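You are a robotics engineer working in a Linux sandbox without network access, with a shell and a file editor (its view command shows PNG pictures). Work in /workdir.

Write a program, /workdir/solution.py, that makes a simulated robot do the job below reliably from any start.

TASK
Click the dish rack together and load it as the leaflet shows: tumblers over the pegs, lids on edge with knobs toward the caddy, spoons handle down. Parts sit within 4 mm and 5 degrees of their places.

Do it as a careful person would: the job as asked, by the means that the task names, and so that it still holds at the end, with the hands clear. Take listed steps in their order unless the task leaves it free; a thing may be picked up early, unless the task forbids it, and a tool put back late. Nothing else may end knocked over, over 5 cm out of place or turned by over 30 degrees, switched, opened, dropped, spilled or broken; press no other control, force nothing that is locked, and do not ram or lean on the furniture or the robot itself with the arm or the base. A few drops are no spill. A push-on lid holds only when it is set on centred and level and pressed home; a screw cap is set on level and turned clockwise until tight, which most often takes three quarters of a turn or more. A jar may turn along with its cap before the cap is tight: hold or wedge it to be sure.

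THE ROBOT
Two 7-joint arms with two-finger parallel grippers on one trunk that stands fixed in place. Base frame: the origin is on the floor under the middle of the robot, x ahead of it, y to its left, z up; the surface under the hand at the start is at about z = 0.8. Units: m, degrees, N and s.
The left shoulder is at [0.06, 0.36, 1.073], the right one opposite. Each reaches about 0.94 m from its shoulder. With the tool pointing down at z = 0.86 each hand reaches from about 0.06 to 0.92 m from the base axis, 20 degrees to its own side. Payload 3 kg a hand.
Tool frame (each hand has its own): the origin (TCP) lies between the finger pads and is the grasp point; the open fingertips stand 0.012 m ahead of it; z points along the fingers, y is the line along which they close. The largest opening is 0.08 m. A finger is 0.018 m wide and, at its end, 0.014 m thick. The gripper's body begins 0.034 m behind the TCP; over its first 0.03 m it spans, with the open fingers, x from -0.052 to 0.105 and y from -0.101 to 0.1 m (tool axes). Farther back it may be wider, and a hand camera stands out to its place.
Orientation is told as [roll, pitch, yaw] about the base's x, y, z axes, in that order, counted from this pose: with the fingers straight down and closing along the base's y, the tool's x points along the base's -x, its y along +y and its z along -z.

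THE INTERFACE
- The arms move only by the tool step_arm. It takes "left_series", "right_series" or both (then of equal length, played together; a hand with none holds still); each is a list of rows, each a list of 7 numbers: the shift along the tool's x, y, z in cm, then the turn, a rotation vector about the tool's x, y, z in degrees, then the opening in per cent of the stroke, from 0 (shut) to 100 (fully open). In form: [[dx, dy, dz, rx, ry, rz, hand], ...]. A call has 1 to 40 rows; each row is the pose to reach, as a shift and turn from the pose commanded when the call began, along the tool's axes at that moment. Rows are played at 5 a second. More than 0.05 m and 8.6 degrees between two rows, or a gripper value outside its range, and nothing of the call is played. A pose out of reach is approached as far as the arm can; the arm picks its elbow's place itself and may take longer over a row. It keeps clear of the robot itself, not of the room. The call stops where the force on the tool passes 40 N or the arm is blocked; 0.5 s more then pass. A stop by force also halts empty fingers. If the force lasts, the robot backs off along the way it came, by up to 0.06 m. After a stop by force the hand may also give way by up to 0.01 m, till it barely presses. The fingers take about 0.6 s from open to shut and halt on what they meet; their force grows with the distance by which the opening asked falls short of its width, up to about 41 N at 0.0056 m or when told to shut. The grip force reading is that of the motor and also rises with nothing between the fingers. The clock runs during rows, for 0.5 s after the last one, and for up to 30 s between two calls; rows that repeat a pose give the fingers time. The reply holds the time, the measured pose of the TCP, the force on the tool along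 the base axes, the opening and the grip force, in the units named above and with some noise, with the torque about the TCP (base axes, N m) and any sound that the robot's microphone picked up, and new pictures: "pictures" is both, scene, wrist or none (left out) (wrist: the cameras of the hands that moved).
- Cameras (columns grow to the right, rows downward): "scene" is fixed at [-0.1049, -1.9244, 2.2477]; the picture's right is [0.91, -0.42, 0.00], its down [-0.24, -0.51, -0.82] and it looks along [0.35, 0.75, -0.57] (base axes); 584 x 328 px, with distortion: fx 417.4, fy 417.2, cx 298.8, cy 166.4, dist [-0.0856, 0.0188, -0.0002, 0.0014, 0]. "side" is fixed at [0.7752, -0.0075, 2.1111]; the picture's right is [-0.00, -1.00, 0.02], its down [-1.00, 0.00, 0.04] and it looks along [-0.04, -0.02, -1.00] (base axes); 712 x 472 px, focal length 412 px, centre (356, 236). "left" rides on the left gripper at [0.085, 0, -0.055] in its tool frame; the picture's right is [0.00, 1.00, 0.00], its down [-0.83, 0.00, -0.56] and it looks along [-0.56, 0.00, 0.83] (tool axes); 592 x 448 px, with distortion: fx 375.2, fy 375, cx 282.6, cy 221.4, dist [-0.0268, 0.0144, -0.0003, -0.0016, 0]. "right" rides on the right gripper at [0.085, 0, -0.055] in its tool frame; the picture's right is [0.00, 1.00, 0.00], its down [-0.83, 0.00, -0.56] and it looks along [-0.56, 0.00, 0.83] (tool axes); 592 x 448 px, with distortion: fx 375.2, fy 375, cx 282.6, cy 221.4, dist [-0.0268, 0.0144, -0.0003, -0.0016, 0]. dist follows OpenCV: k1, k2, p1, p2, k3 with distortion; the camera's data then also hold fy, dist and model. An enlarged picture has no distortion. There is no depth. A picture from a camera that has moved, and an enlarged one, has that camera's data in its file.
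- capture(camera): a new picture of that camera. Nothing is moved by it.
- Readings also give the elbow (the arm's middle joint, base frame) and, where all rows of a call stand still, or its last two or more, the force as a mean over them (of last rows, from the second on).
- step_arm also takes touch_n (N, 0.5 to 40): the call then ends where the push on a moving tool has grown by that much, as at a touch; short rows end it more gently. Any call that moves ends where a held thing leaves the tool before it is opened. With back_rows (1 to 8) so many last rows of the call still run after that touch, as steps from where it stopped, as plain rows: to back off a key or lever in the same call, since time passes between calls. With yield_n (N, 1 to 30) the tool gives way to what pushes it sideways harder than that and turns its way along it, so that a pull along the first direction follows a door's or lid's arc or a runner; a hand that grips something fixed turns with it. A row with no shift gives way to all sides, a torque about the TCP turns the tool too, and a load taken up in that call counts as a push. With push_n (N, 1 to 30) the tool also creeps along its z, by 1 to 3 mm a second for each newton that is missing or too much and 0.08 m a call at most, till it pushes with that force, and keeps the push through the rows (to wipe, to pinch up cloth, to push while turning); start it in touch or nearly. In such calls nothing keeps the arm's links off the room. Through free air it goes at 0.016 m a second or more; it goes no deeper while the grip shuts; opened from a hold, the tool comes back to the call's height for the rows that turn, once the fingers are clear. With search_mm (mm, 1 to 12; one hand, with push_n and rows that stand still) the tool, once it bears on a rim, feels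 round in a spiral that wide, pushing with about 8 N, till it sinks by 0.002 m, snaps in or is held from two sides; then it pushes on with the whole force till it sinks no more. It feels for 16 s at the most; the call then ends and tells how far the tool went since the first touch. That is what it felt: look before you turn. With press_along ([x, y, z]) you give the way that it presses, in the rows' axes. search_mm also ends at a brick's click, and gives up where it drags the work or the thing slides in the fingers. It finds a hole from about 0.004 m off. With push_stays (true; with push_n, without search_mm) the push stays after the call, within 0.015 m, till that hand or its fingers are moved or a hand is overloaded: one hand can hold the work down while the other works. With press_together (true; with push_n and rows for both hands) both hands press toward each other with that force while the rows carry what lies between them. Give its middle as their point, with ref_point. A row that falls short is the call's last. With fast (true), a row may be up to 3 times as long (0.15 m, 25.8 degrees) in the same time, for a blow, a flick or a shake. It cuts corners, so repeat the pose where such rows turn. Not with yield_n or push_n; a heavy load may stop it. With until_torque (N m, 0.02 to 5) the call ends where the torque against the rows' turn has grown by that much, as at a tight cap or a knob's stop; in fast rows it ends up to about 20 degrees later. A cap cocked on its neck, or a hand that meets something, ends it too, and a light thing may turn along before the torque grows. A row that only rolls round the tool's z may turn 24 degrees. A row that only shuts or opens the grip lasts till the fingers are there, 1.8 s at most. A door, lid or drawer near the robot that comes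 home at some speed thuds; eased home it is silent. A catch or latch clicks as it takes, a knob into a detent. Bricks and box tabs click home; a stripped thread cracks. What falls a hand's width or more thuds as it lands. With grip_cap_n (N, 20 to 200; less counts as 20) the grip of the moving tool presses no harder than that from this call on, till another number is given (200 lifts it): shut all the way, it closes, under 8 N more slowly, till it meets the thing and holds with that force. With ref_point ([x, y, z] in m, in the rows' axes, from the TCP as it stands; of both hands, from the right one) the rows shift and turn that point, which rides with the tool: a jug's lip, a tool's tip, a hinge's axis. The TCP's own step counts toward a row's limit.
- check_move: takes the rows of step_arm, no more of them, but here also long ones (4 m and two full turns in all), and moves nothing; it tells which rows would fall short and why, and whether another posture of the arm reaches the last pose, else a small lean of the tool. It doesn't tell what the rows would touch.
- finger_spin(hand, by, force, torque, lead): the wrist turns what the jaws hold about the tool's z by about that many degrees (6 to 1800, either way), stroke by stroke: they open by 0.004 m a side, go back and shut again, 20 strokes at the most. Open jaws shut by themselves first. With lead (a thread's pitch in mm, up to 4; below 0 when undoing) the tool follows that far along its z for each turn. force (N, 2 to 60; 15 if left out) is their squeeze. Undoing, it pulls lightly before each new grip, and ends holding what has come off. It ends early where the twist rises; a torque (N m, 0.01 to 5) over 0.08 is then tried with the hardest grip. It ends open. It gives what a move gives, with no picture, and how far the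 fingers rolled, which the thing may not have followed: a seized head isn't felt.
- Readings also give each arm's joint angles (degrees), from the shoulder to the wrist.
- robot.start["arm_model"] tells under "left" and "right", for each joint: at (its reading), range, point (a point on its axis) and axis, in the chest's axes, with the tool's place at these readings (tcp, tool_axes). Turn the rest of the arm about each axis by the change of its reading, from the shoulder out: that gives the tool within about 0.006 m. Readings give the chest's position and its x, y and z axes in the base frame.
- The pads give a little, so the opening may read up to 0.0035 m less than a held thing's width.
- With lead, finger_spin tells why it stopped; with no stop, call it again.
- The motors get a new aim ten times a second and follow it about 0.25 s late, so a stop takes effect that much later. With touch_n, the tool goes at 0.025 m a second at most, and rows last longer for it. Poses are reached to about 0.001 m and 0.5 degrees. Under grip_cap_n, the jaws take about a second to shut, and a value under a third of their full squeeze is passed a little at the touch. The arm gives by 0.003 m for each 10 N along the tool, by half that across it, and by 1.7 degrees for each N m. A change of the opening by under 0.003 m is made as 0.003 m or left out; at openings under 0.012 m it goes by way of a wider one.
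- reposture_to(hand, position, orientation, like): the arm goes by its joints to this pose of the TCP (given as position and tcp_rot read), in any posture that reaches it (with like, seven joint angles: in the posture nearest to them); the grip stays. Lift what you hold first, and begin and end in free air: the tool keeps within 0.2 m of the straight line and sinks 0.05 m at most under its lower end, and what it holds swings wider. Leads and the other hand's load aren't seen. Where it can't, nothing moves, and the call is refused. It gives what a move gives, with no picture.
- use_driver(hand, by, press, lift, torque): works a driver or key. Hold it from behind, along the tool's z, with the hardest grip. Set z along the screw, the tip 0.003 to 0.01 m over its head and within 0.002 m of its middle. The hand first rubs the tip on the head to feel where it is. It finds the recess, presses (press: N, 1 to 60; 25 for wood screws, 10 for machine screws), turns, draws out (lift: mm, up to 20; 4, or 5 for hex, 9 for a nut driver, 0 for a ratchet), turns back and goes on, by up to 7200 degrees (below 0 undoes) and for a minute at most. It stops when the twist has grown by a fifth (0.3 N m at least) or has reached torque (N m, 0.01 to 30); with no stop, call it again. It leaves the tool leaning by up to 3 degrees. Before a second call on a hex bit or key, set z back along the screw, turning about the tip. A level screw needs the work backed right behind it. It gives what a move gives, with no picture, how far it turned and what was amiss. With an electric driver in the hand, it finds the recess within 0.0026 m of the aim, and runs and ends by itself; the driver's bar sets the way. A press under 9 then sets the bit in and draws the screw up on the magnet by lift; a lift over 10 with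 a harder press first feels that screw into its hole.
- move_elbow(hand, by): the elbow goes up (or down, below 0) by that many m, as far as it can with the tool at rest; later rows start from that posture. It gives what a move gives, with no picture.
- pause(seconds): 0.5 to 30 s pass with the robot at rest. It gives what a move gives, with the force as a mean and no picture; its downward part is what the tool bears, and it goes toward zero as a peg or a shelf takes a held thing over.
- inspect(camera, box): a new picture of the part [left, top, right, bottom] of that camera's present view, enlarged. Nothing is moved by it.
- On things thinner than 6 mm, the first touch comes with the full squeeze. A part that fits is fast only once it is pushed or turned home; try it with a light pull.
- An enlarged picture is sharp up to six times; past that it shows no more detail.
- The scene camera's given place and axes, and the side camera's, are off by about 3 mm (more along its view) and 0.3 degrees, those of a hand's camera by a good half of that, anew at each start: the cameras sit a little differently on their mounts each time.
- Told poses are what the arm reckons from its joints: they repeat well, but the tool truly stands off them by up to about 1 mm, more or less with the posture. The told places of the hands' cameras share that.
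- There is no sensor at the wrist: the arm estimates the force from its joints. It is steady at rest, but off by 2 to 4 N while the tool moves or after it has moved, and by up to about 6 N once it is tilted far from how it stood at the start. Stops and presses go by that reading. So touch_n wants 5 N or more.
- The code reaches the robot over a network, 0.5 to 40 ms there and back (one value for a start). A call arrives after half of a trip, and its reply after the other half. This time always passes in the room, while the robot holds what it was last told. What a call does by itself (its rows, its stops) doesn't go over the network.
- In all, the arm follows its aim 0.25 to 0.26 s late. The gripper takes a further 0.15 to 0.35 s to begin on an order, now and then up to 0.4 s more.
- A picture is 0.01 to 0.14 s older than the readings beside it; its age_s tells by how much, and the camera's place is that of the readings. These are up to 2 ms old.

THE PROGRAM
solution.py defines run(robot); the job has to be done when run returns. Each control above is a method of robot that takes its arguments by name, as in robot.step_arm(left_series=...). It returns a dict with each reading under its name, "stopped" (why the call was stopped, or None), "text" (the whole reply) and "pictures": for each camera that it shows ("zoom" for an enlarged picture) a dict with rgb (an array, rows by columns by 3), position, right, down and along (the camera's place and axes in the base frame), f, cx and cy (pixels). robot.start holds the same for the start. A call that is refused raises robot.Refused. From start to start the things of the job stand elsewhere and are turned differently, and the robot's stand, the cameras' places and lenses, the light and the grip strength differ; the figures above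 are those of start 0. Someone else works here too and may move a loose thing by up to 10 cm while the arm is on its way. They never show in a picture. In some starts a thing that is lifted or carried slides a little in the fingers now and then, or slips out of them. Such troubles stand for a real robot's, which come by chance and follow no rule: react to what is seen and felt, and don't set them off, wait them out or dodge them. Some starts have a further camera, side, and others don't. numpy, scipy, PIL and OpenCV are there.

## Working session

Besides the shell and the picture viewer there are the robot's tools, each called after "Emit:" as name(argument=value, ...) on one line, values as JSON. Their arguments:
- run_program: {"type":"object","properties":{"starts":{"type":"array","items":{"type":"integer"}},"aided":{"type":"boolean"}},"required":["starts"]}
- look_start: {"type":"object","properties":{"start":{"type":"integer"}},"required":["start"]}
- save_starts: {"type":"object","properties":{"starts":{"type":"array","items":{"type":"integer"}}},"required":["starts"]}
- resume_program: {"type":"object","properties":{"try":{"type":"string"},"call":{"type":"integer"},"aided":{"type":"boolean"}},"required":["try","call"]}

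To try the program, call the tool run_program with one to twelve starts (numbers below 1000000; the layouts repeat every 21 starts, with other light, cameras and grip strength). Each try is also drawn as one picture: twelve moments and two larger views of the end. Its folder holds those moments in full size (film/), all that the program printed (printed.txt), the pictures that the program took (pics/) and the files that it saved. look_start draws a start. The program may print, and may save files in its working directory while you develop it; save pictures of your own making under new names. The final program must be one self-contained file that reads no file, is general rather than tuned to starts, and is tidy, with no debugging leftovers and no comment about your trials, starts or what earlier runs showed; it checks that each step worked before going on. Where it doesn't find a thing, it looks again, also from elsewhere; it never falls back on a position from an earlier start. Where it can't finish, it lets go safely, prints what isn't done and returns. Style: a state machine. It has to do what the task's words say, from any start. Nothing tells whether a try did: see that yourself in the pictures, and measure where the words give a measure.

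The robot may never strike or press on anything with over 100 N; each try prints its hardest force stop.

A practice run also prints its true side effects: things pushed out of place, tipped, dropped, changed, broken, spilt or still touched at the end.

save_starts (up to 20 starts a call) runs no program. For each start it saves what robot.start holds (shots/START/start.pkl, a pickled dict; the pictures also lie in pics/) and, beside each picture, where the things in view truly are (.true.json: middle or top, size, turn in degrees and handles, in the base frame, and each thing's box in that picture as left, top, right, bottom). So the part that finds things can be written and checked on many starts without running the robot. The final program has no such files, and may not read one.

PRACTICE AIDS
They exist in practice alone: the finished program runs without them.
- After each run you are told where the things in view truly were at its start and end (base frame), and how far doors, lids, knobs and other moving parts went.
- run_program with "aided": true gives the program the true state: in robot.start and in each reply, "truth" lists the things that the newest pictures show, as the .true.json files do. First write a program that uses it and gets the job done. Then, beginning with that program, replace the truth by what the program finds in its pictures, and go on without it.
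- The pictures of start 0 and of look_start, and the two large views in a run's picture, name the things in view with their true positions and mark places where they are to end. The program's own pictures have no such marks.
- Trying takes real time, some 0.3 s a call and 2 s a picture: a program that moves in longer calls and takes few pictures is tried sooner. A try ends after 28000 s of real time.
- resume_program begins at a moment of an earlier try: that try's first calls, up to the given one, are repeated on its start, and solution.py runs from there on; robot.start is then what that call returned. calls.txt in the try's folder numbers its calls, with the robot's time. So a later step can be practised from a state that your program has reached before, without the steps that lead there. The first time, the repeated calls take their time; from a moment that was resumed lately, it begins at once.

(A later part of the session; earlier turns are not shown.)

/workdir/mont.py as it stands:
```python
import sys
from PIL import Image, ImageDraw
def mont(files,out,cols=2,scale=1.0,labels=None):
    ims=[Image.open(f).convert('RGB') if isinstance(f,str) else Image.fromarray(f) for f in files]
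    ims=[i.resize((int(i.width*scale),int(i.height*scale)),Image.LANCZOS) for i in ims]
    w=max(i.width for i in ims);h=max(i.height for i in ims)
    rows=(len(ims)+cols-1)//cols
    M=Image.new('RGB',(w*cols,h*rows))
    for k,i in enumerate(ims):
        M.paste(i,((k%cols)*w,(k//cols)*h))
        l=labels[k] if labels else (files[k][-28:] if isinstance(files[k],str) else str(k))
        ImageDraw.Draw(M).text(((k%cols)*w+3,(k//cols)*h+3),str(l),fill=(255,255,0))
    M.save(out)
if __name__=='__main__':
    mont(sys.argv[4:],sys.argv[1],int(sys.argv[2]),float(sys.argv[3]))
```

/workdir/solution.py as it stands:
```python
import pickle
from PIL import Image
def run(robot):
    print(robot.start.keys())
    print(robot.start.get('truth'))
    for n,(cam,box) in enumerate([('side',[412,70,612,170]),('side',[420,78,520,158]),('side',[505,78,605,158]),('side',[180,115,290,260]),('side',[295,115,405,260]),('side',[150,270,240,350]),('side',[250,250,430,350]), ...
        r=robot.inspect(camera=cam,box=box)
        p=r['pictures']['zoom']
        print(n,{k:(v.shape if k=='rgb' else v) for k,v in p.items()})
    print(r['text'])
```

```bash
cd /workdir; mkdir -p dev; cat > dev/xlib.py <<'E'
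import math, pickle, os, time
import numpy as np, cv2
from scipy.spatial.transform import Rotation as Rot
R0=np.diag([-1.,1,-1])
def rpy(r=0,p=0,y=0): return Rot.from_euler('xyz',[r,p,y],degrees=True).as_matrix()@R0
def unit(v): v=np.asarray(v,float); return v/np.linalg.norm(v)
class X:
    def __init__(s,robot):
        s.r=robot; s.last=robot.start; s.cmd={}; s.open={}
        s.mount={}
        for h in ('left','right'):
            s.cmd[h]=s.meas(h); s.open[h]=min(100,s.last[h+'_grip_width']/0.0008)
    def meas(s,h):
        return np.array(s.last[h+'_position'],float), rpy(*s.last[h+'_tcp_rot'])
    def rows(s,h,p,R,n,g):
        p0,Rc=s.cmd[h]; d=Rc.T@(np.asarray(p)-p0); rv=Rot.from_matrix(Rc.T@R).as_rotvec(degrees=True)
        return [[*map(float,d*100*(i+1)/n),*map(float,rv*(i+1)/n),float(g)] for i in range(n)]
    def move(s,h,p=None,R=None,g=None,step=0.04,ang=8,hold=0,say=True,**kw):
        p0,Rc=s.cmd[h]
        p=p0 if p is None else np.asarray(p,float); R=Rc if R is None else R
        if g is not None: s.open[h]=g
        n=max(1,math.ceil(np.linalg.norm(p-p0)/step),math.ceil(Rot.from_matrix(Rc.T@R).magnitude()*57.3/ang))
        n=min(n,40-hold)
        rows=s.rows(h,p,R,n,s.open[h]); rows+= [rows[-1]]*hold
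        kw.setdefault('pictures','none')
        s.last=s.r.step_arm(**{h+'_series':rows},**kw)
        pm,Rm=s.meas(h)
        err=np.linalg.norm(pm-p); ea=Rot.from_matrix(Rm.T@R).magnitude()*57.3
        s.cmd[h]=(p,R) if (not s.last['stopped'] and err<0.004 and ea<2 and 'push_n' not in kw) else (pm,Rm)
        if say: s.say(h,f'err {np.round((pm-p)*1000,1)} {ea:.1f}')
        return s.last
    def say(s,h,m=''):
        l=s.last
        extra=[x for x in l['text'].split('\n') if not x.startswith(('left_','right_','chest','time_s','pictures'))]
        print(f"t={l['time_s']} {h} p={l[h+'_position']} r={l[h+'_tcp_rot']} F={l[h+'_force']} T={l[h+'_torque']} w={l[h+'_grip_width']} gf={l[h+'_grasp_force']} q={l[h+'_joint angles']} {m} {extra if extra else ''}")
    def rel(s,h,d,**kw): return s.move(h,s.cmd[h][0]+np.array(d,float),**kw)
    def look(s,h,target,dist,az,el,**kw):
        """camera at dist from target, looking along azimuth az, el degrees below horizontal"""
        R=rpy(0,-(55.7-el),az)
        a=R@np.array([-0.5628,0,0.8266])
        c=np.asarray(target)-a*dist
        return s.move(h,c-R@np.array([0.085,0,-0.055]),R,**kw)
    def cap(s,c):
        r=s.r.capture(camera=c); return r['pictures'][c]
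    def zoom(s,c,box):
        return s.r.inspect(camera=c,box=box)['pictures']['zoom']
    def zoom_at(s,c,P,half,pic=None):
        pic=pic or s.cap(c)
        d=np.asarray(P)-pic['position']; z=d@pic['along']
        u=pic['cx']+pic['f']*(d@pic['right'])/z; v=pic['cy']+pic['f']*(d@pic['down'])/z
        H,W=pic['rgb'].shape[:2]; w=half*pic['f']/z; hh=w*H/W
        return s.zoom(c,[int(max(0,u-w)),int(max(0,v-hh)),int(min(W,u+w)),int(min(H,v+hh))])
E
cat > mk.sh <<'E'
#!/bin/bash
cat dev/xlib.py "$@" > solution.py
E
chmod +x mk.sh
cat > dev/e1.py <<'E'
def run(robot):
    x=X(robot)
    print(os.getcwd(), os.listdir('.'), os.path.exists('/workdir/dev'))
    t=time.time()
    x.look('right',[1.05,-0.45,0.95],0.45,0,25,pictures='wrist')
    print(time.time()-t); t=time.time()
    print(x.last['text'])
    for b in ([60,40,330,240],[280,40,550,240],[60,180,330,380],[280,180,550,380]): x.zoom('right',b)
    print(time.time()-t); t=time.time()
    x.move('right',[0.45,-0.45,1.15],rpy())
    x.move('left',[0.33,0.1,1.15],rpy())
    x.look('left',[0.5,0.18,0.88],0.30,0,45,pictures='wrist')
    x.look('left',[0.5,0.18,0.88],0.30,-60,45,pictures='wrist')
    x.look('left',[0.5,0.18,0.88],0.35,-90,80,pictures='wrist')
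    x.look('left',[0.5,0.18,0.88],0.35,0,80,pictures='wrist')
    print(time.time()-t); t=time.time()
    x.look('left',[0.726,0.358,0.83],0.42,0,60,pictures='wrist')
    x.look('left',[0.797,-0.098,0.83],0.42,-40,50,pictures='wrist')
    print(robot.check_move(left_series=[[-50,0,0,0,0,0,100]])['text'])
E
./mk.sh dev/e1.py
```

```text
(no output)
```

Emit:
run_program(starts=[3], aided=true)

```text
start 3: the program ran to its end; ended at 20 s after 14 calls; force stops 0; side effects: none; picture: runs/005_start3/film.png
truly, at the start (base frame, m): rack base middle [0.797, -0.098, 0.829], turned -163.0 degrees; small tumbler middle [0.467, -0.405, 0.844], turned -91.0 degrees; small tumbler middle [0.464, -0.51, 0.844], turned -91.0 degrees; small tumbler middle [0.461, -0.615, 0.844], turned -91.0 degrees; small tumbler middle [0.562, -0.408, 0.844], turned -91.0 degrees; small tumbler middle [0.559, -0.513, 0.844], turned -91.0 degrees; small tumbler middle [0.556, -0.618, 0.844], turned -91.0 degrees; rack basket middle [0.726, 0.358, 0.837], turned 177.0 degrees; large washed lid middle [0.856, -0.43, 0.823], turned -91.0 degrees; large washed lid middle [0.851, -0.615, 0.823], turned -91.0 degrees; small washed lid middle [0.686, -0.431, 0.823], turned -91.0 degrees; small washed lid middle [0.682, -0.596, 0.823], turned -91.0 degrees; spoon caddy middle [0.517, 0.431, 0.842], turned -63.0 degrees; red-handled spoon middle [0.5, 0.044, 0.805], turned 92.0 degrees; red-handled spoon middle [0.526, -0.021, 0.805], turned 100.0 degrees; red-handled spoon middle [0.516, -0.099, 0.805], turned 99.0 degrees
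truly, at the end (base frame, m): rack base middle [0.797, -0.098, 0.829], turned -163.0 degrees; small tumbler middle [0.467, -0.405, 0.844], turned -91.0 degrees; small tumbler middle [0.464, -0.51, 0.844], turned -91.0 degrees; small tumbler middle [0.461, -0.615, 0.844], turned -91.0 degrees; small tumbler middle [0.562, -0.408, 0.844], turned -91.0 degrees; small tumbler middle [0.559, -0.513, 0.844], turned -91.0 degrees; small tumbler middle [0.556, -0.618, 0.844], turned -91.0 degrees; rack basket middle [0.726, 0.358, 0.837], turned 177.0 degrees; large washed lid middle [0.856, -0.43, 0.823], turned -91.0 degrees; large washed lid middle [0.851, -0.615, 0.823], turned -91.0 degrees; small washed lid middle [0.686, -0.431, 0.823], turned -91.0 degrees; small washed lid middle [0.682, -0.596, 0.823], turned -91.0 degrees; spoon caddy middle [0.517, 0.431, 0.842], turned -63.0 degrees; red-handled spoon middle [0.5, 0.044, 0.805], turned 92.0 degrees; red-handled spoon middle [0.526, -0.021, 0.805], turned 100.0 degrees; red-handled spoon middle [0.516, -0.099, 0.805], turned 99.0 degrees
 0.1
right_joint angles: [-2.5, 8.7, -5.7, 108.4, 8.9, 32.9, -14.4]
right_elbow: [0.1889, -0.374, 1.373]
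right joints allow a turn about the tool's z of: [130.0, -200.0]
chest position: [0.0, -0.0001, 1.0732]
chest axes: [[1.0, 0.0001, 0.0], [-0.0001, 1.0, 0.0], [0.0, 0.0, 1.0]]
1.7526297569274902
t=4.0 right p=[0.45, -0.4504, 1.1502] r=[0.2, -0.3, 0.0] F=[1.0, -0.7, 0.0] T=[0.12, 0.0, 0.16] w=0.0799 gf=0.1 q=[-5.6, -29.1, -6.4, 135.8, -2.9, 72.9, -10.4] err [ 0.  -0.4  0.2] 0.4 ["right joints allow a turn about the tool's z of: [140.0, -250.0]"]
t=5.0 left p=[0.33, 0.0997, 1.1499] r=[-0.2, 0.0, 0.1] F=[0.7, -1.1, 0.2] T=[-0.12, 0.04, -0.2] w=0.0799 gf=0.1 q=[36.9, -33.7, 5.7, 139.3, 3.4, 74.2, 40.8] err [ 0.  -0.3 -0.1] 0.2 ["left joints allow a turn about the tool's z of: [310.0, -130.0]"]
t=6.3 left p=[0.3813, 0.1802, 1.0546] r=[-0.2, -10.4, 0.0] F=[-0.3, -0.2, -0.3] T=[-0.08, 0.02, 0.06] w=0.0799 gf=0.0 q=[29.8, -36.4, 1.3, 158.1, -5.8, 49.4, 34.3] err [-0.5  0.2  0.5] 0.4 ["left joints allow a turn about the tool's z of: [290.0, -140.0]"]
t=8.4 left p=[0.4408, 0.2826, 1.0539] r=[-0.2, -10.8, -60.0] F=[0.1, -0.3, 0.5] T=[0.13, -0.08, 0.06] w=0.0799 gf=0.0 q=[40.4, -35.6, -31.2, 153.3, -12.4, 51.4, -39.8] err [-0.1  0.2 -0.2] 0.2 ["left joints allow a turn about the tool's z of: [210.0, -220.0]"]
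t=11.0 left p=[0.5005, 0.1866, 1.14] r=[0.1, 24.4, -89.8] F=[0.8, -0.2, -0.5] T=[0.07, -0.07, 0.03] w=0.0799 gf=0.0 q=[49.7, -8.8, -18.5, 117.3, -23.4, 85.0, -53.0] err [0.5 1.  0.4] 0.2 ["left joints allow a turn about the tool's z of: [160.0, -170.0]"]
t=14.7 left p=[0.4948, 0.1804, 1.1399] r=[0.2, 24.3, 0.0] F=[-0.4, -1.7, -0.7] T=[0.08, -0.08, -0.21] w=0.0799 gf=0.0 q=[40.7, -1.0, -21.6, 107.0, 7.3, 97.0, 18.6] err [0.4 0.4 0.3] 0.2 ["left joints allow a turn about the tool's z of: [220.0, -100.0]"]
9.086549758911133
t=16.4 left p=[0.597, 0.3584, 1.1336] r=[-0.1, 4.4, 0.0] F=[0.0, -1.4, 0.8] T=[0.27, -0.29, 0.0] w=0.0799 gf=0.0 q=[30.0, -1.5, -29.5, 109.9, -0.6, 75.8, 0.7] err [0.  0.4 0.9] 0.1 ["left joints allow a turn about the tool's z of: [210.0, -110.0]"]
t=19.5 left p=[0.6596, 0.0188, 1.1056] r=[0.2, -5.7, -40.0] F=[1.0, -0.4, 0.0] T=[0.04, 0.08, -0.1] w=0.0799 gf=0.1 q=[44.9, 22.1, -18.9, 86.1, 8.7, 67.5, -15.3] err [ 0.2  1.3 -0.1] 0.2 ["left joints allow a turn about the tool's z of: [200.0, -140.0]"]
left hand would fall short: row 1 (row 1: the arm is stretched; short by 0.402 m and 0.0 degrees; no clear posture reaches the last pose from here)
```

```bash
cd /workdir; head -30 runs/005_start3/printed.txt | cut -c1-300; ls runs/005_start3/pics | grep png; python3 mont.py v/a.png 3 1 runs/005_start3/pics/00{1,2,3,4,5}_*.png;  python3 mont.py v/b.png 3 1 runs/005_start3/pics/0{08,09,10,11,12,13}_*.png
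```

```text
/workdir/runs/005_start3 ['.link', 'solution.py', 'printed.txt', 'pics'] True
t=1.9 right p=[0.7427, -0.4504, 1.137] r=[-0.2, -30.5, 0.4] F=[0.1, -0.1, 0.2] T=[-0.15, 0.1, -0.01] w=0.0799 gf=0.1 q=[-2.5, 8.7, -5.7, 108.4, 8.9, 32.9, -14.4] err [-0.8 -0.4  0.4] 0.4 ["right joints allow a turn about the tool's z of: [130.0, -200.0]"]
1.5454857349395752
time_s: 1.9
left_position: [0.333, 0.0444, 1.1413]
left_tcp_rot: [-0.1, 0.0, 0.2]
left_force: [0.0, -0.2, -0.1]
left_torque: [-0.06, 0.04, -0.06]
left_grip_width: 0.0799
left_grasp_force: 0.1
left_joint angles: [38.5, -25.8, 9.2, 134.2, 4.2, 71.3, 45.6]
left_elbow: [0.0021, 0.3899, 1.3931]
right_position: [0.7427, -0.4504, 1.137]
right_tcp_rot: [-0.2, -30.5, 0.4]
right_force: [0.1, -0.1, 0.2]
right_torque: [-0.15, 0.1, -0.01]
right_grip_width: 0.0799
right_grasp_force: 0.1
right_joint angles: [-2.5, 8.7, -5.7, 108.4, 8.9, 32.9, -14.4]
right_elbow: [0.1889, -0.374, 1.373]
right joints allow a turn about the tool's z of: [130.0, -200.0]
chest position: [0.0, -0.0001, 1.0732]
chest axes: [[1.0, 0.0001, 0.0], [-0.0001, 1.0, 0.0], [0.0, 0.0, 1.0]]
1.7526297569274902
t=4.0 right p=[0.45, -0.4504, 1.1502] r=[0.2, -0.3, 0.0] F=[1.0, -0.7, 0.0] T=[0.12, 0.0, 0.16] w=0.0799 gf=0.1 q=[-5.6, -29.1, -6.4, 135.8, -2.9, 72.9, -10.4] err [ 0.  -0.4  0.2] 0.4 ["right joints allow a turn about the tool's z of: [140.0, -250.0]"]
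t=5.0 left p=[0.33, 0.0997, 1.1499] r=[-0.2, 0.0, 0.1] F=[0.7, -1.1, 0.2] T=[-0.12, 0.04, -0.2] w=0.0799 gf=0.1 q=[36.9, -33.7, 5.7, 139.3, 3.4, 74.2, 40.8] err [ 0.  -0.3 -0.1] 0.2 ["left joints allow a turn about the tool's z of: [310.0, -130.0]"]
t=6.3 left p=[0.3813, 0.1802, 1.0546] r=[-0.2, -10.4, 0.0] F=[-0.3, -0.2, -0.3] T=[-0.08, 0.02, 0.06] w=0.0799 gf=0.0 q=[29.8, -36.4, 1.3, 158.1, -5.8, 49.4, 34.3] err [-0.5  0.2  0.5] 0.4 ["left joints allow a turn about the tool's z of: [290.0, -140.0]"]
t=8.4 left p=[0.4408, 0.2826, 1.0539] r=[-0.2, -10.8, -60.0] F=[0.1, -0.3, 0.5] T=[0.13, -0.08, 0.06] w=0.0799 gf=0.0 q=[40.4, -35.6, -31.2, 153.3, -12.4, 51.4, -39.8] err [-0.1  0.2 -0.2] 0.2 ["left joints allow a turn about the tool's z of: [210.0, -220.0]"]
t=11.0 left p=[0.5005, 0.1866, 1.14] r=[0.1, 24.4, -89.8] F=[0.8, -0.2, -0.5] T=[0.07, -0.07, 0.03] w=0.0799 gf=0.0 q=[49.7, -8.8, -18.5, 117.3, -23.4, 85.0, -53.0] err [0.5 1.  0.4] 0.2 ["left joints allow a turn about the tool's z of: [160.0, -170.0]"]
t=14.7 left p=[0.4948, 0.1804, 1.1399] r=[0.2, 24.3, 0.0] F=[-0.4, -1.7, -0.7] T=[0.08, -0.08, -0.21] w=0.0799 gf=0.0 q=[40.7, -1.0, -21.6, 107.0, 7.3, 97.0, 18.6] err [0.4 0.4 0.3] 0.2 ["left joints allow a turn about the tool's z of: [220.0, -100.0]"]
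000_left.png
000_right.png
000_scene.png
000_side.png
001_right.png
002_zoom.png
003_zoom.png
004_zoom.png
005_zoom.png
008_left.png
010_left.png
011_left.png
012_left.png
014_left.png
015_left.pngTraceback (most recent call last):
  File "/workdir/mont.py", line 15, in <module>
    mont(sys.argv[4:],sys.argv[1],int(sys.argv[2]),float(sys.argv[3]))
    ~~~~^^^^^^^^^^^^^^^^^^^^^^^^^^^^^^^^^^^^^^^^^^^^^^^^^^^^^^^^^^^^^^
  File "/workdir/mont.py", line 4, in mont
    ims=[Image.open(f).convert('RGB') if isinstance(f,str) else Image.fromarray(f) for f in files]
         ~~~~~~~~~~^^^
    fp = builtins.open(filename, "rb")
FileNotFoundError: [Errno 2] No such file or directory: 'runs/005_start3/pics/009_*.png'
```

View /workdir/v/a.png

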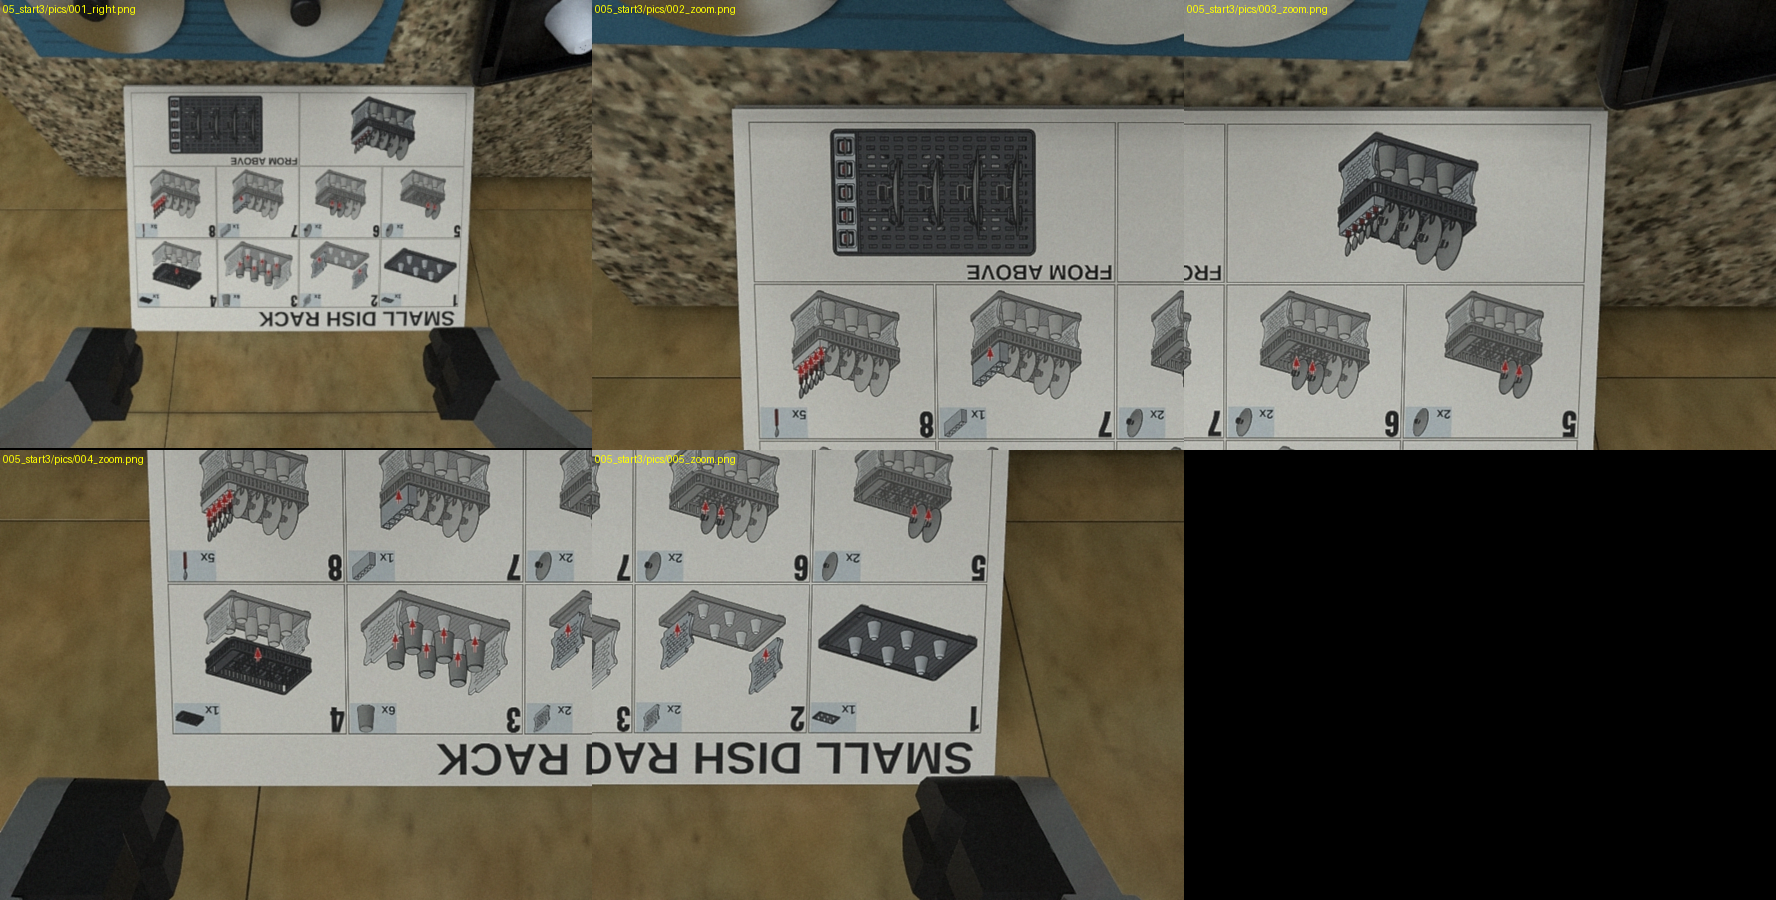

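View /workdir/v/b.png

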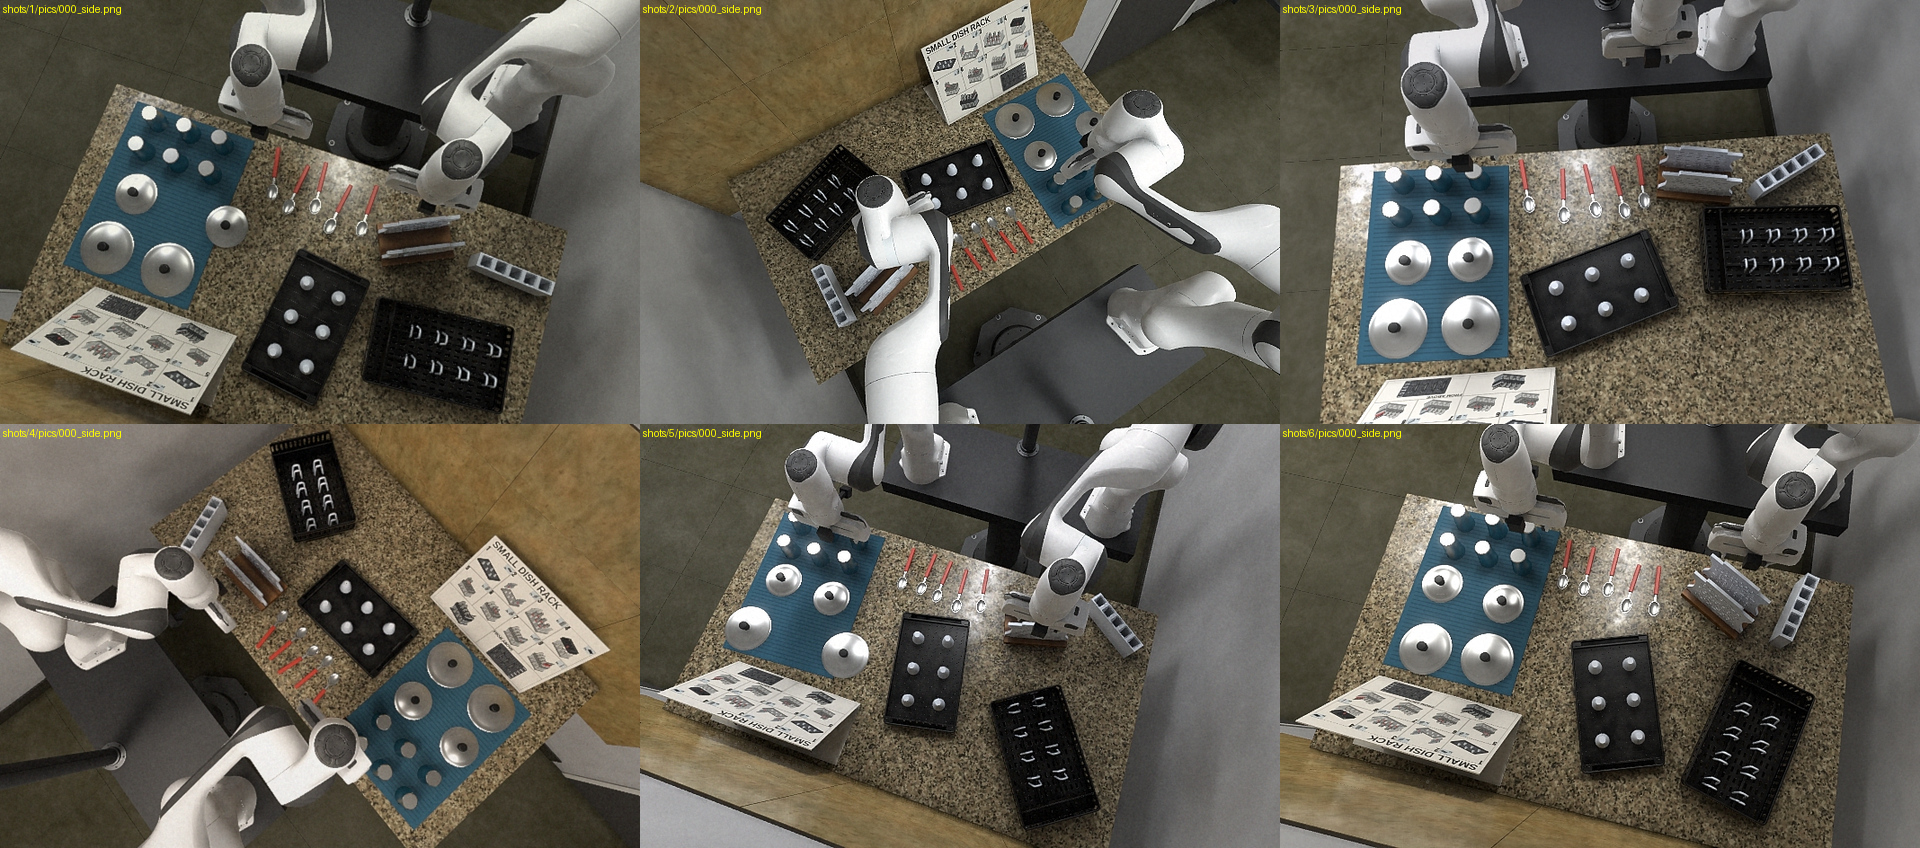

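```bash
cd /workdir; python3 mont.py v/b.png 3 1 runs/005_start3/pics/0{08,10,11,12,14,15}_*.png
```

```text
(no output)
```

View /workdir/v/b.png

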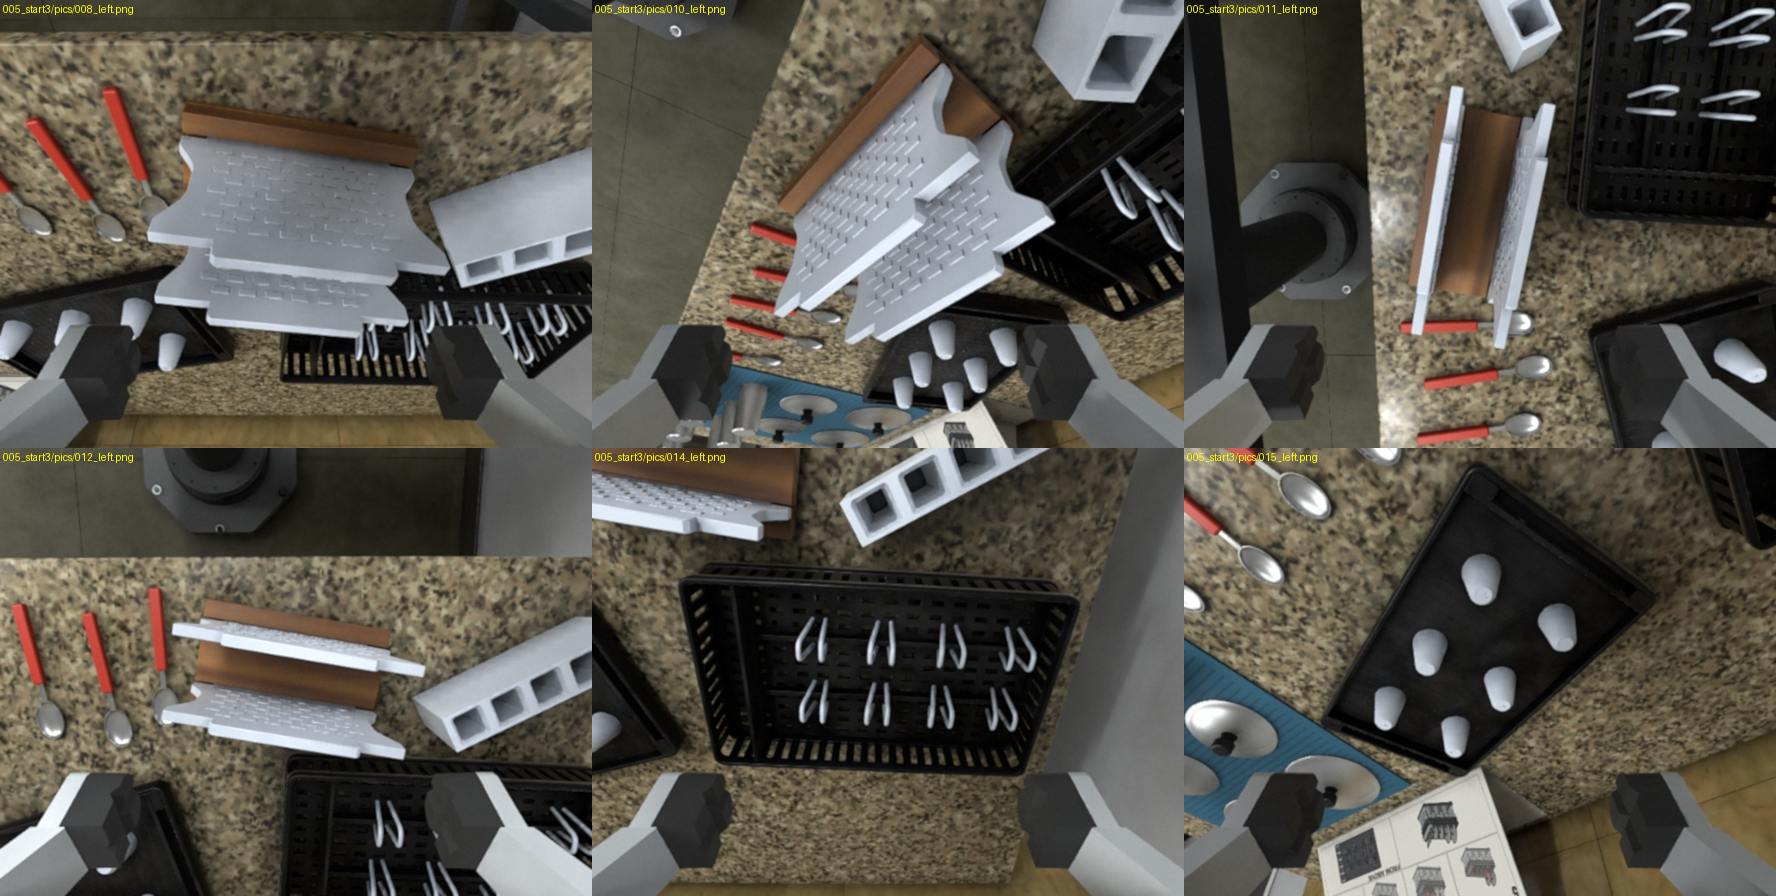

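```bash
cd /workdir; cat > dev/e2.py <<'E'
def run(robot):
    x=X(robot); D={}
    def shot(name,h,P,dist,az,el,halves,**kw):
        x.look(h,P,dist,az,el,pictures='wrist',hold=1,say=False)
        pic=x.last['pictures'][h]; D[name]=pic
        for i,(Q,hf) in enumerate(halves):
            D[f'{name}_{i}']=x.zoom_at(h,Q if Q is not None else P,hf,pic)
    x.look('right',[1.05,-0.45,0.95],0.45,0,25,pictures='wrist')
    D['leaf0']=x.zoom('right',[160,88,276,165]); D['leaf1']=x.zoom('right',[335,88,440,165])
    D['leaf2']=x.zoom('right',[295,232,395,308]); D['leaf3']=x.zoom('right',[125,165,225,240]);D['leaf4']=x.zoom('right',[380,232,480,308])
    shot('lidA','right',[0.686,-0.431,0.823],0.3,0,35,[(None,0.075)])
    x.move('right',[0.45,-0.40,1.1],rpy())
    shot('lidB','right',[0.856,-0.43,0.823],0.55,0,22,[(None,0.09),([0.686,-0.431,0.823],0.07),([0.467,-0.405,0.844],0.06)])
    shot('tumA','right',[0.467,-0.405,0.844],0.3,-40,35,[(None,0.07)])
    shot('tumB','right',[0.51,-0.5,0.844],0.35,0,70,[(None,0.15)])
    shot('spoonA','right',[0.516,-0.099,0.805],0.3,0,80,[(None,0.12)])
    shot('spoonB','right',[0.516,-0.099,0.805],0.3,90,25,[(None,0.10)])
    x.move('right',[0.45,-0.2,1.1],rpy(0,0,30))
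    c=np.array([0.797,-0.098,0.81]); u=np.array([-math.sin(math.radians(17)),math.cos(math.radians(17)),0]); v=np.array([u[1],-u[0],0])
    shot('baseA','right',c-u*0.165,0.25,17,85,[(None,0.12),(c-u*0.165+v*0.07,0.05),(c-u*0.165-v*0.07,0.05)])
    shot('baseB','right',c-u*0.165,0.25,-30,55,[(None,0.12),(c-u*0.165+v*0.07,0.05),(c-u*0.165-v*0.07,0.05)])
    shot('baseC','right',c-u*0.15,0.35,17,30,[(None,0.1),(c,0.1)])
    shot('baseD','right',c,0.4,17,70,[(None,0.22)])
    x.move('right',[0.45,-0.45,1.15],rpy())
    b=np.array([0.726,0.358,0.83])
    shot('basA','left',b,0.35,0,88,[(b+[0,-0.12,0],0.1),(b+[0,0.12,0],0.1),(b,0.1)])
    shot('basB','left',b+[0,-0.12,0],0.28,-70,55,[(None,0.12)])
    shot('basC','left',b,0.35,0,45,[(b+[0,-0.12,0],0.1),(b+[0,0.12,0],0.1),(b,0.1)])
    shot('basD','left',b+[0,-0.12,0],0.35,50,45,[(None,0.13)])
    k=np.array([0.517,0.431,0.885])
    shot('cadA','left',k,0.25,27,85,[(None,0.11),(None,0.04)])
    shot('cadB','left',k-[0,0,0.04],0.3,27,45,[(None,0.12)])
    shot('panA','left',[0.5,0.18,0.88],0.30,8,35,[(None,0.13)])
    shot('panB','left',[0.5,0.18,0.92],0.25,8,88,[(None,0.13)])
    pickle.dump(D,open('D.pkl','wb'))
E
./mk.sh dev/e2.py
```

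```text
(no output)
```

Emit:
run_program(starts=[3])

```text
start 3: the program ran to its end; ended at 55 s after 57 calls; force stops 0; side effects: none; picture: runs/006_start3/film.png
truly, at the start (base frame, m): rack base middle [0.797, -0.098, 0.829], turned -163.0 degrees; small tumbler middle [0.467, -0.405, 0.844], turned -91.0 degrees; small tumbler middle [0.464, -0.51, 0.844], turned -91.0 degrees; small tumbler middle [0.461, -0.615, 0.844], turned -91.0 degrees; small tumbler middle [0.562, -0.408, 0.844], turned -91.0 degrees; small tumbler middle [0.559, -0.513, 0.844], turned -91.0 degrees; small tumbler middle [0.556, -0.618, 0.844], turned -91.0 degrees; rack basket middle [0.726, 0.358, 0.837], turned 177.0 degrees; large washed lid middle [0.856, -0.43, 0.823], turned -91.0 degrees; large washed lid middle [0.851, -0.615, 0.823], turned -91.0 degrees; small washed lid middle [0.686, -0.431, 0.823], turned -91.0 degrees; small washed lid middle [0.682, -0.596, 0.823], turned -91.0 degrees; spoon caddy middle [0.517, 0.431, 0.842], turned -63.0 degrees; red-handled spoon middle [0.5, 0.044, 0.805], turned 92.0 degrees; red-handled spoon middle [0.526, -0.021, 0.805], turned 100.0 degrees; red-handled spoon middle [0.516, -0.099, 0.805], turned 99.0 degrees
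truly, at the end (base frame, m): rack base middle [0.797, -0.098, 0.829], turned -163.0 degrees; small tumbler middle [0.467, -0.405, 0.844], turned -91.0 degrees; small tumbler middle [0.464, -0.51, 0.844], turned -91.0 degrees; small tumbler middle [0.461, -0.615, 0.844], turned -91.0 degrees; small tumbler middle [0.562, -0.408, 0.844], turned -91.0 degrees; small tumbler middle [0.559, -0.513, 0.844], turned -91.0 degrees; small tumbler middle [0.556, -0.618, 0.844], turned -91.0 degrees; rack basket middle [0.726, 0.358, 0.837], turned 177.0 degrees; large washed lid middle [0.856, -0.43, 0.823], turned -91.0 degrees; large washed lid middle [0.851, -0.615, 0.823], turned -91.0 degrees; small washed lid middle [0.686, -0.431, 0.823], turned -91.0 degrees; small washed lid middle [0.682, -0.596, 0.823], turned -91.0 degrees; spoon caddy middle [0.517, 0.431, 0.842], turned -63.0 degrees; red-handled spoon middle [0.5, 0.044, 0.805], turned 92.0 degrees; red-handled spoon middle [0.526, -0.021, 0.805], turned 100.0 degrees; red-handled spoon middle [0.516, -0.099, 0.805], turned 99.0 degrees
t=1.9 right p=[0.7427, -0.4504, 1.137] r=[-0.2, -30.5, 0.4] F=[0.1, -0.1, 0.2] T=[-0.15, 0.1, -0.01] w=0.0799 gf=0.1 q=[-2.5, 8.7, -5.7, 108.4, 8.9, 32.9, -14.4] err [-0.8 -0.4  0.4] 0.4 ["right joints allow a turn about the tool's z of: [130.0, -200.0]"]
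t=5.4 right p=[0.4497, -0.4, 1.0999] r=[0.0, -0.3, 0.0] F=[0.7, 0.6, -0.3] T=[-0.07, 0.0, 0.03] w=0.0799 gf=0.1 q=[-5.1, -29.1, -0.7, 143.3, -0.3, 65.4, -5.6] err [-0.3  0.  -0.1] 0.3 ["right joints allow a turn about the tool's z of: [170.0, -260.0]"]
t=20.4 right p=[0.4494, -0.2, 1.1002] r=[-0.1, -0.2, 30.0] F=[0.1, -0.2, -0.1] T=[-0.07, -0.01, 0.07] w=0.0799 gf=0.1 q=[-119.6, 28.7, 146.1, 138.2, -17.1, 67.0, 6.6] err [-0.6  0.   0.2] 0.2 ["right joints allow a turn about the tool's z of: [120.0, -250.0]"]
t=34.1 right p=[0.4485, -0.4482, 1.1522] r=[-0.2, 0.0, -0.2] F=[0.2, 0.4, -0.7] T=[0.04, 0.04, 0.04] w=0.0799 gf=0.0 q=[-63.9, -40.3, 40.4, 134.3, 25.0, 79.5, -35.6] err [-1.5  1.8  2.2] 0.3 ["right joints allow a turn about the tool's z of: [180.0, -200.0]"]
```

```bash
cd /workdir; cat > dv.py <<'E'
import pickle,sys,numpy as np,cv2
from mont import mont
def gam(im,g=0.6): return (255*(im/255.)**g).astype(np.uint8)
def show(D,names,out,cols=3,g=1.0,rot=True,scale=1):
    ims=[gam(D[n]['rgb'],g) for n in names]
    if rot: ims=[i[::-1,::-1].copy() for i in ims]
    mont(ims,out,cols,scale,names)
def proj(p,P):
    d=np.asarray(P,float)-p['position']; z=d@p['along']; x=d@p['right']/z; y=d@p['down']/z
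    if 'dist' in p:
        k1,k2,p1,p2,k3=p['dist']; r=x*x+y*y; k=1+k1*r+k2*r*r
        x,y=x*k+2*p1*x*y+p2*(r+2*x*x), y*k+p1*(r+2*y*y)+2*p2*x*y
    return np.stack([p['cx']+p['f']*x,p['cy']+p.get('fy',p['f'])*y],-1)
def ortho(p,o,u,v,ur,vr,res=0.00025,g=1.0,grid=0.01):
    """plane through o with axes u (right), v (up)"""
    a=np.arange(ur[0],ur[1],res); b=np.arange(vr[1],vr[0],-res)
    A,B=np.meshgrid(a,b); P=np.asarray(o)+A[...,None]*np.asarray(u)+B[...,None]*np.asarray(v)
    uv=proj(p,P).astype(np.float32)-0.5
    im=gam(cv2.remap(p['rgb'],uv[...,0],uv[...,1],cv2.INTER_CUBIC),g)
    if grid:
        ov=im.copy()
        for t in np.arange(np.ceil(ur[0]/grid),ur[1]/grid):
            x=int(round((t*grid-ur[0])/res)); cv2.line(ov,(x,0),(x,len(b)),(0,255,0),1)
        for t in np.arange(np.ceil(vr[0]/grid),vr[1]/grid):
            y=int(round((vr[1]-t*grid)/res)); cv2.line(ov,(0,y),(len(a),y),(0,255,0),1)
        im=cv2.addWeighted(im,0.8,ov,0.2,0)
        for t in np.arange(np.ceil(ur[0]/grid),ur[1]/grid):
            x=int(round((t*grid-ur[0])/res)); cv2.putText(im,str(int(round(t*grid*1000))),(x-10,len(b)-4),0,0.33,(255,255,0))
        for t in np.arange(np.ceil(vr[0]/grid),vr[1]/grid):
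            y=int(round((vr[1]-t*grid)/res)); cv2.putText(im,str(int(round(t*grid*1000))),(1,y+3),0,0.33,(255,255,0))
    return im
E
python3 -c "
from dv import *
D=pickle.load(open('runs/006_start3/D.pkl','rb')); print(list(D))
show(D,['leaf0','leaf1','leaf2','leaf3','leaf4','panA_0'],'v/a.png')
show(D,['lidA_0','lidB_0','lidB_1','lidB_2','tumA_0','tumB_0','spoonA_0','spoonB_0','panB_0'],'v/b.png')
show(D,['baseA_0','baseA_1','baseA_2','baseB_0','baseB_1','baseB_2','baseC_0','baseC_1','baseD_0'],'v/c.png',g=0.5)
show(D,['basA_0','basA_1','basA_2','basB_0','basC_0','basC_1','basD_0','cadA_0','cadB_0'],'v/d.png',g=0.5)
"
```

```text
['leaf0', 'leaf1', 'leaf2', 'leaf3', 'leaf4', 'lidA', 'lidA_0', 'lidB', 'lidB_0', 'lidB_1', 'lidB_2', 'tumA', 'tumA_0', 'tumB', 'tumB_0', 'spoonA', 'spoonA_0', 'spoonB', 'spoonB_0', 'baseA', 'baseA_0', 'baseA_1', 'baseA_2', 'baseB', 'baseB_0', 'baseB_1', 'baseB_2', 'baseC', 'baseC_0', 'baseC_1', 'baseD', 'baseD_0', 'basA', 'basA_0', 'basA_1', 'basA_2', 'basB', 'basB_0', 'basC', 'basC_0', 'basC_1', 'basC_2', 'basD', 'basD_0', 'cadA', 'cadA_0', 'cadA_1', 'cadB', 'cadB_0', 'panA', 'panA_0', 'panB', 'panB_0']
```

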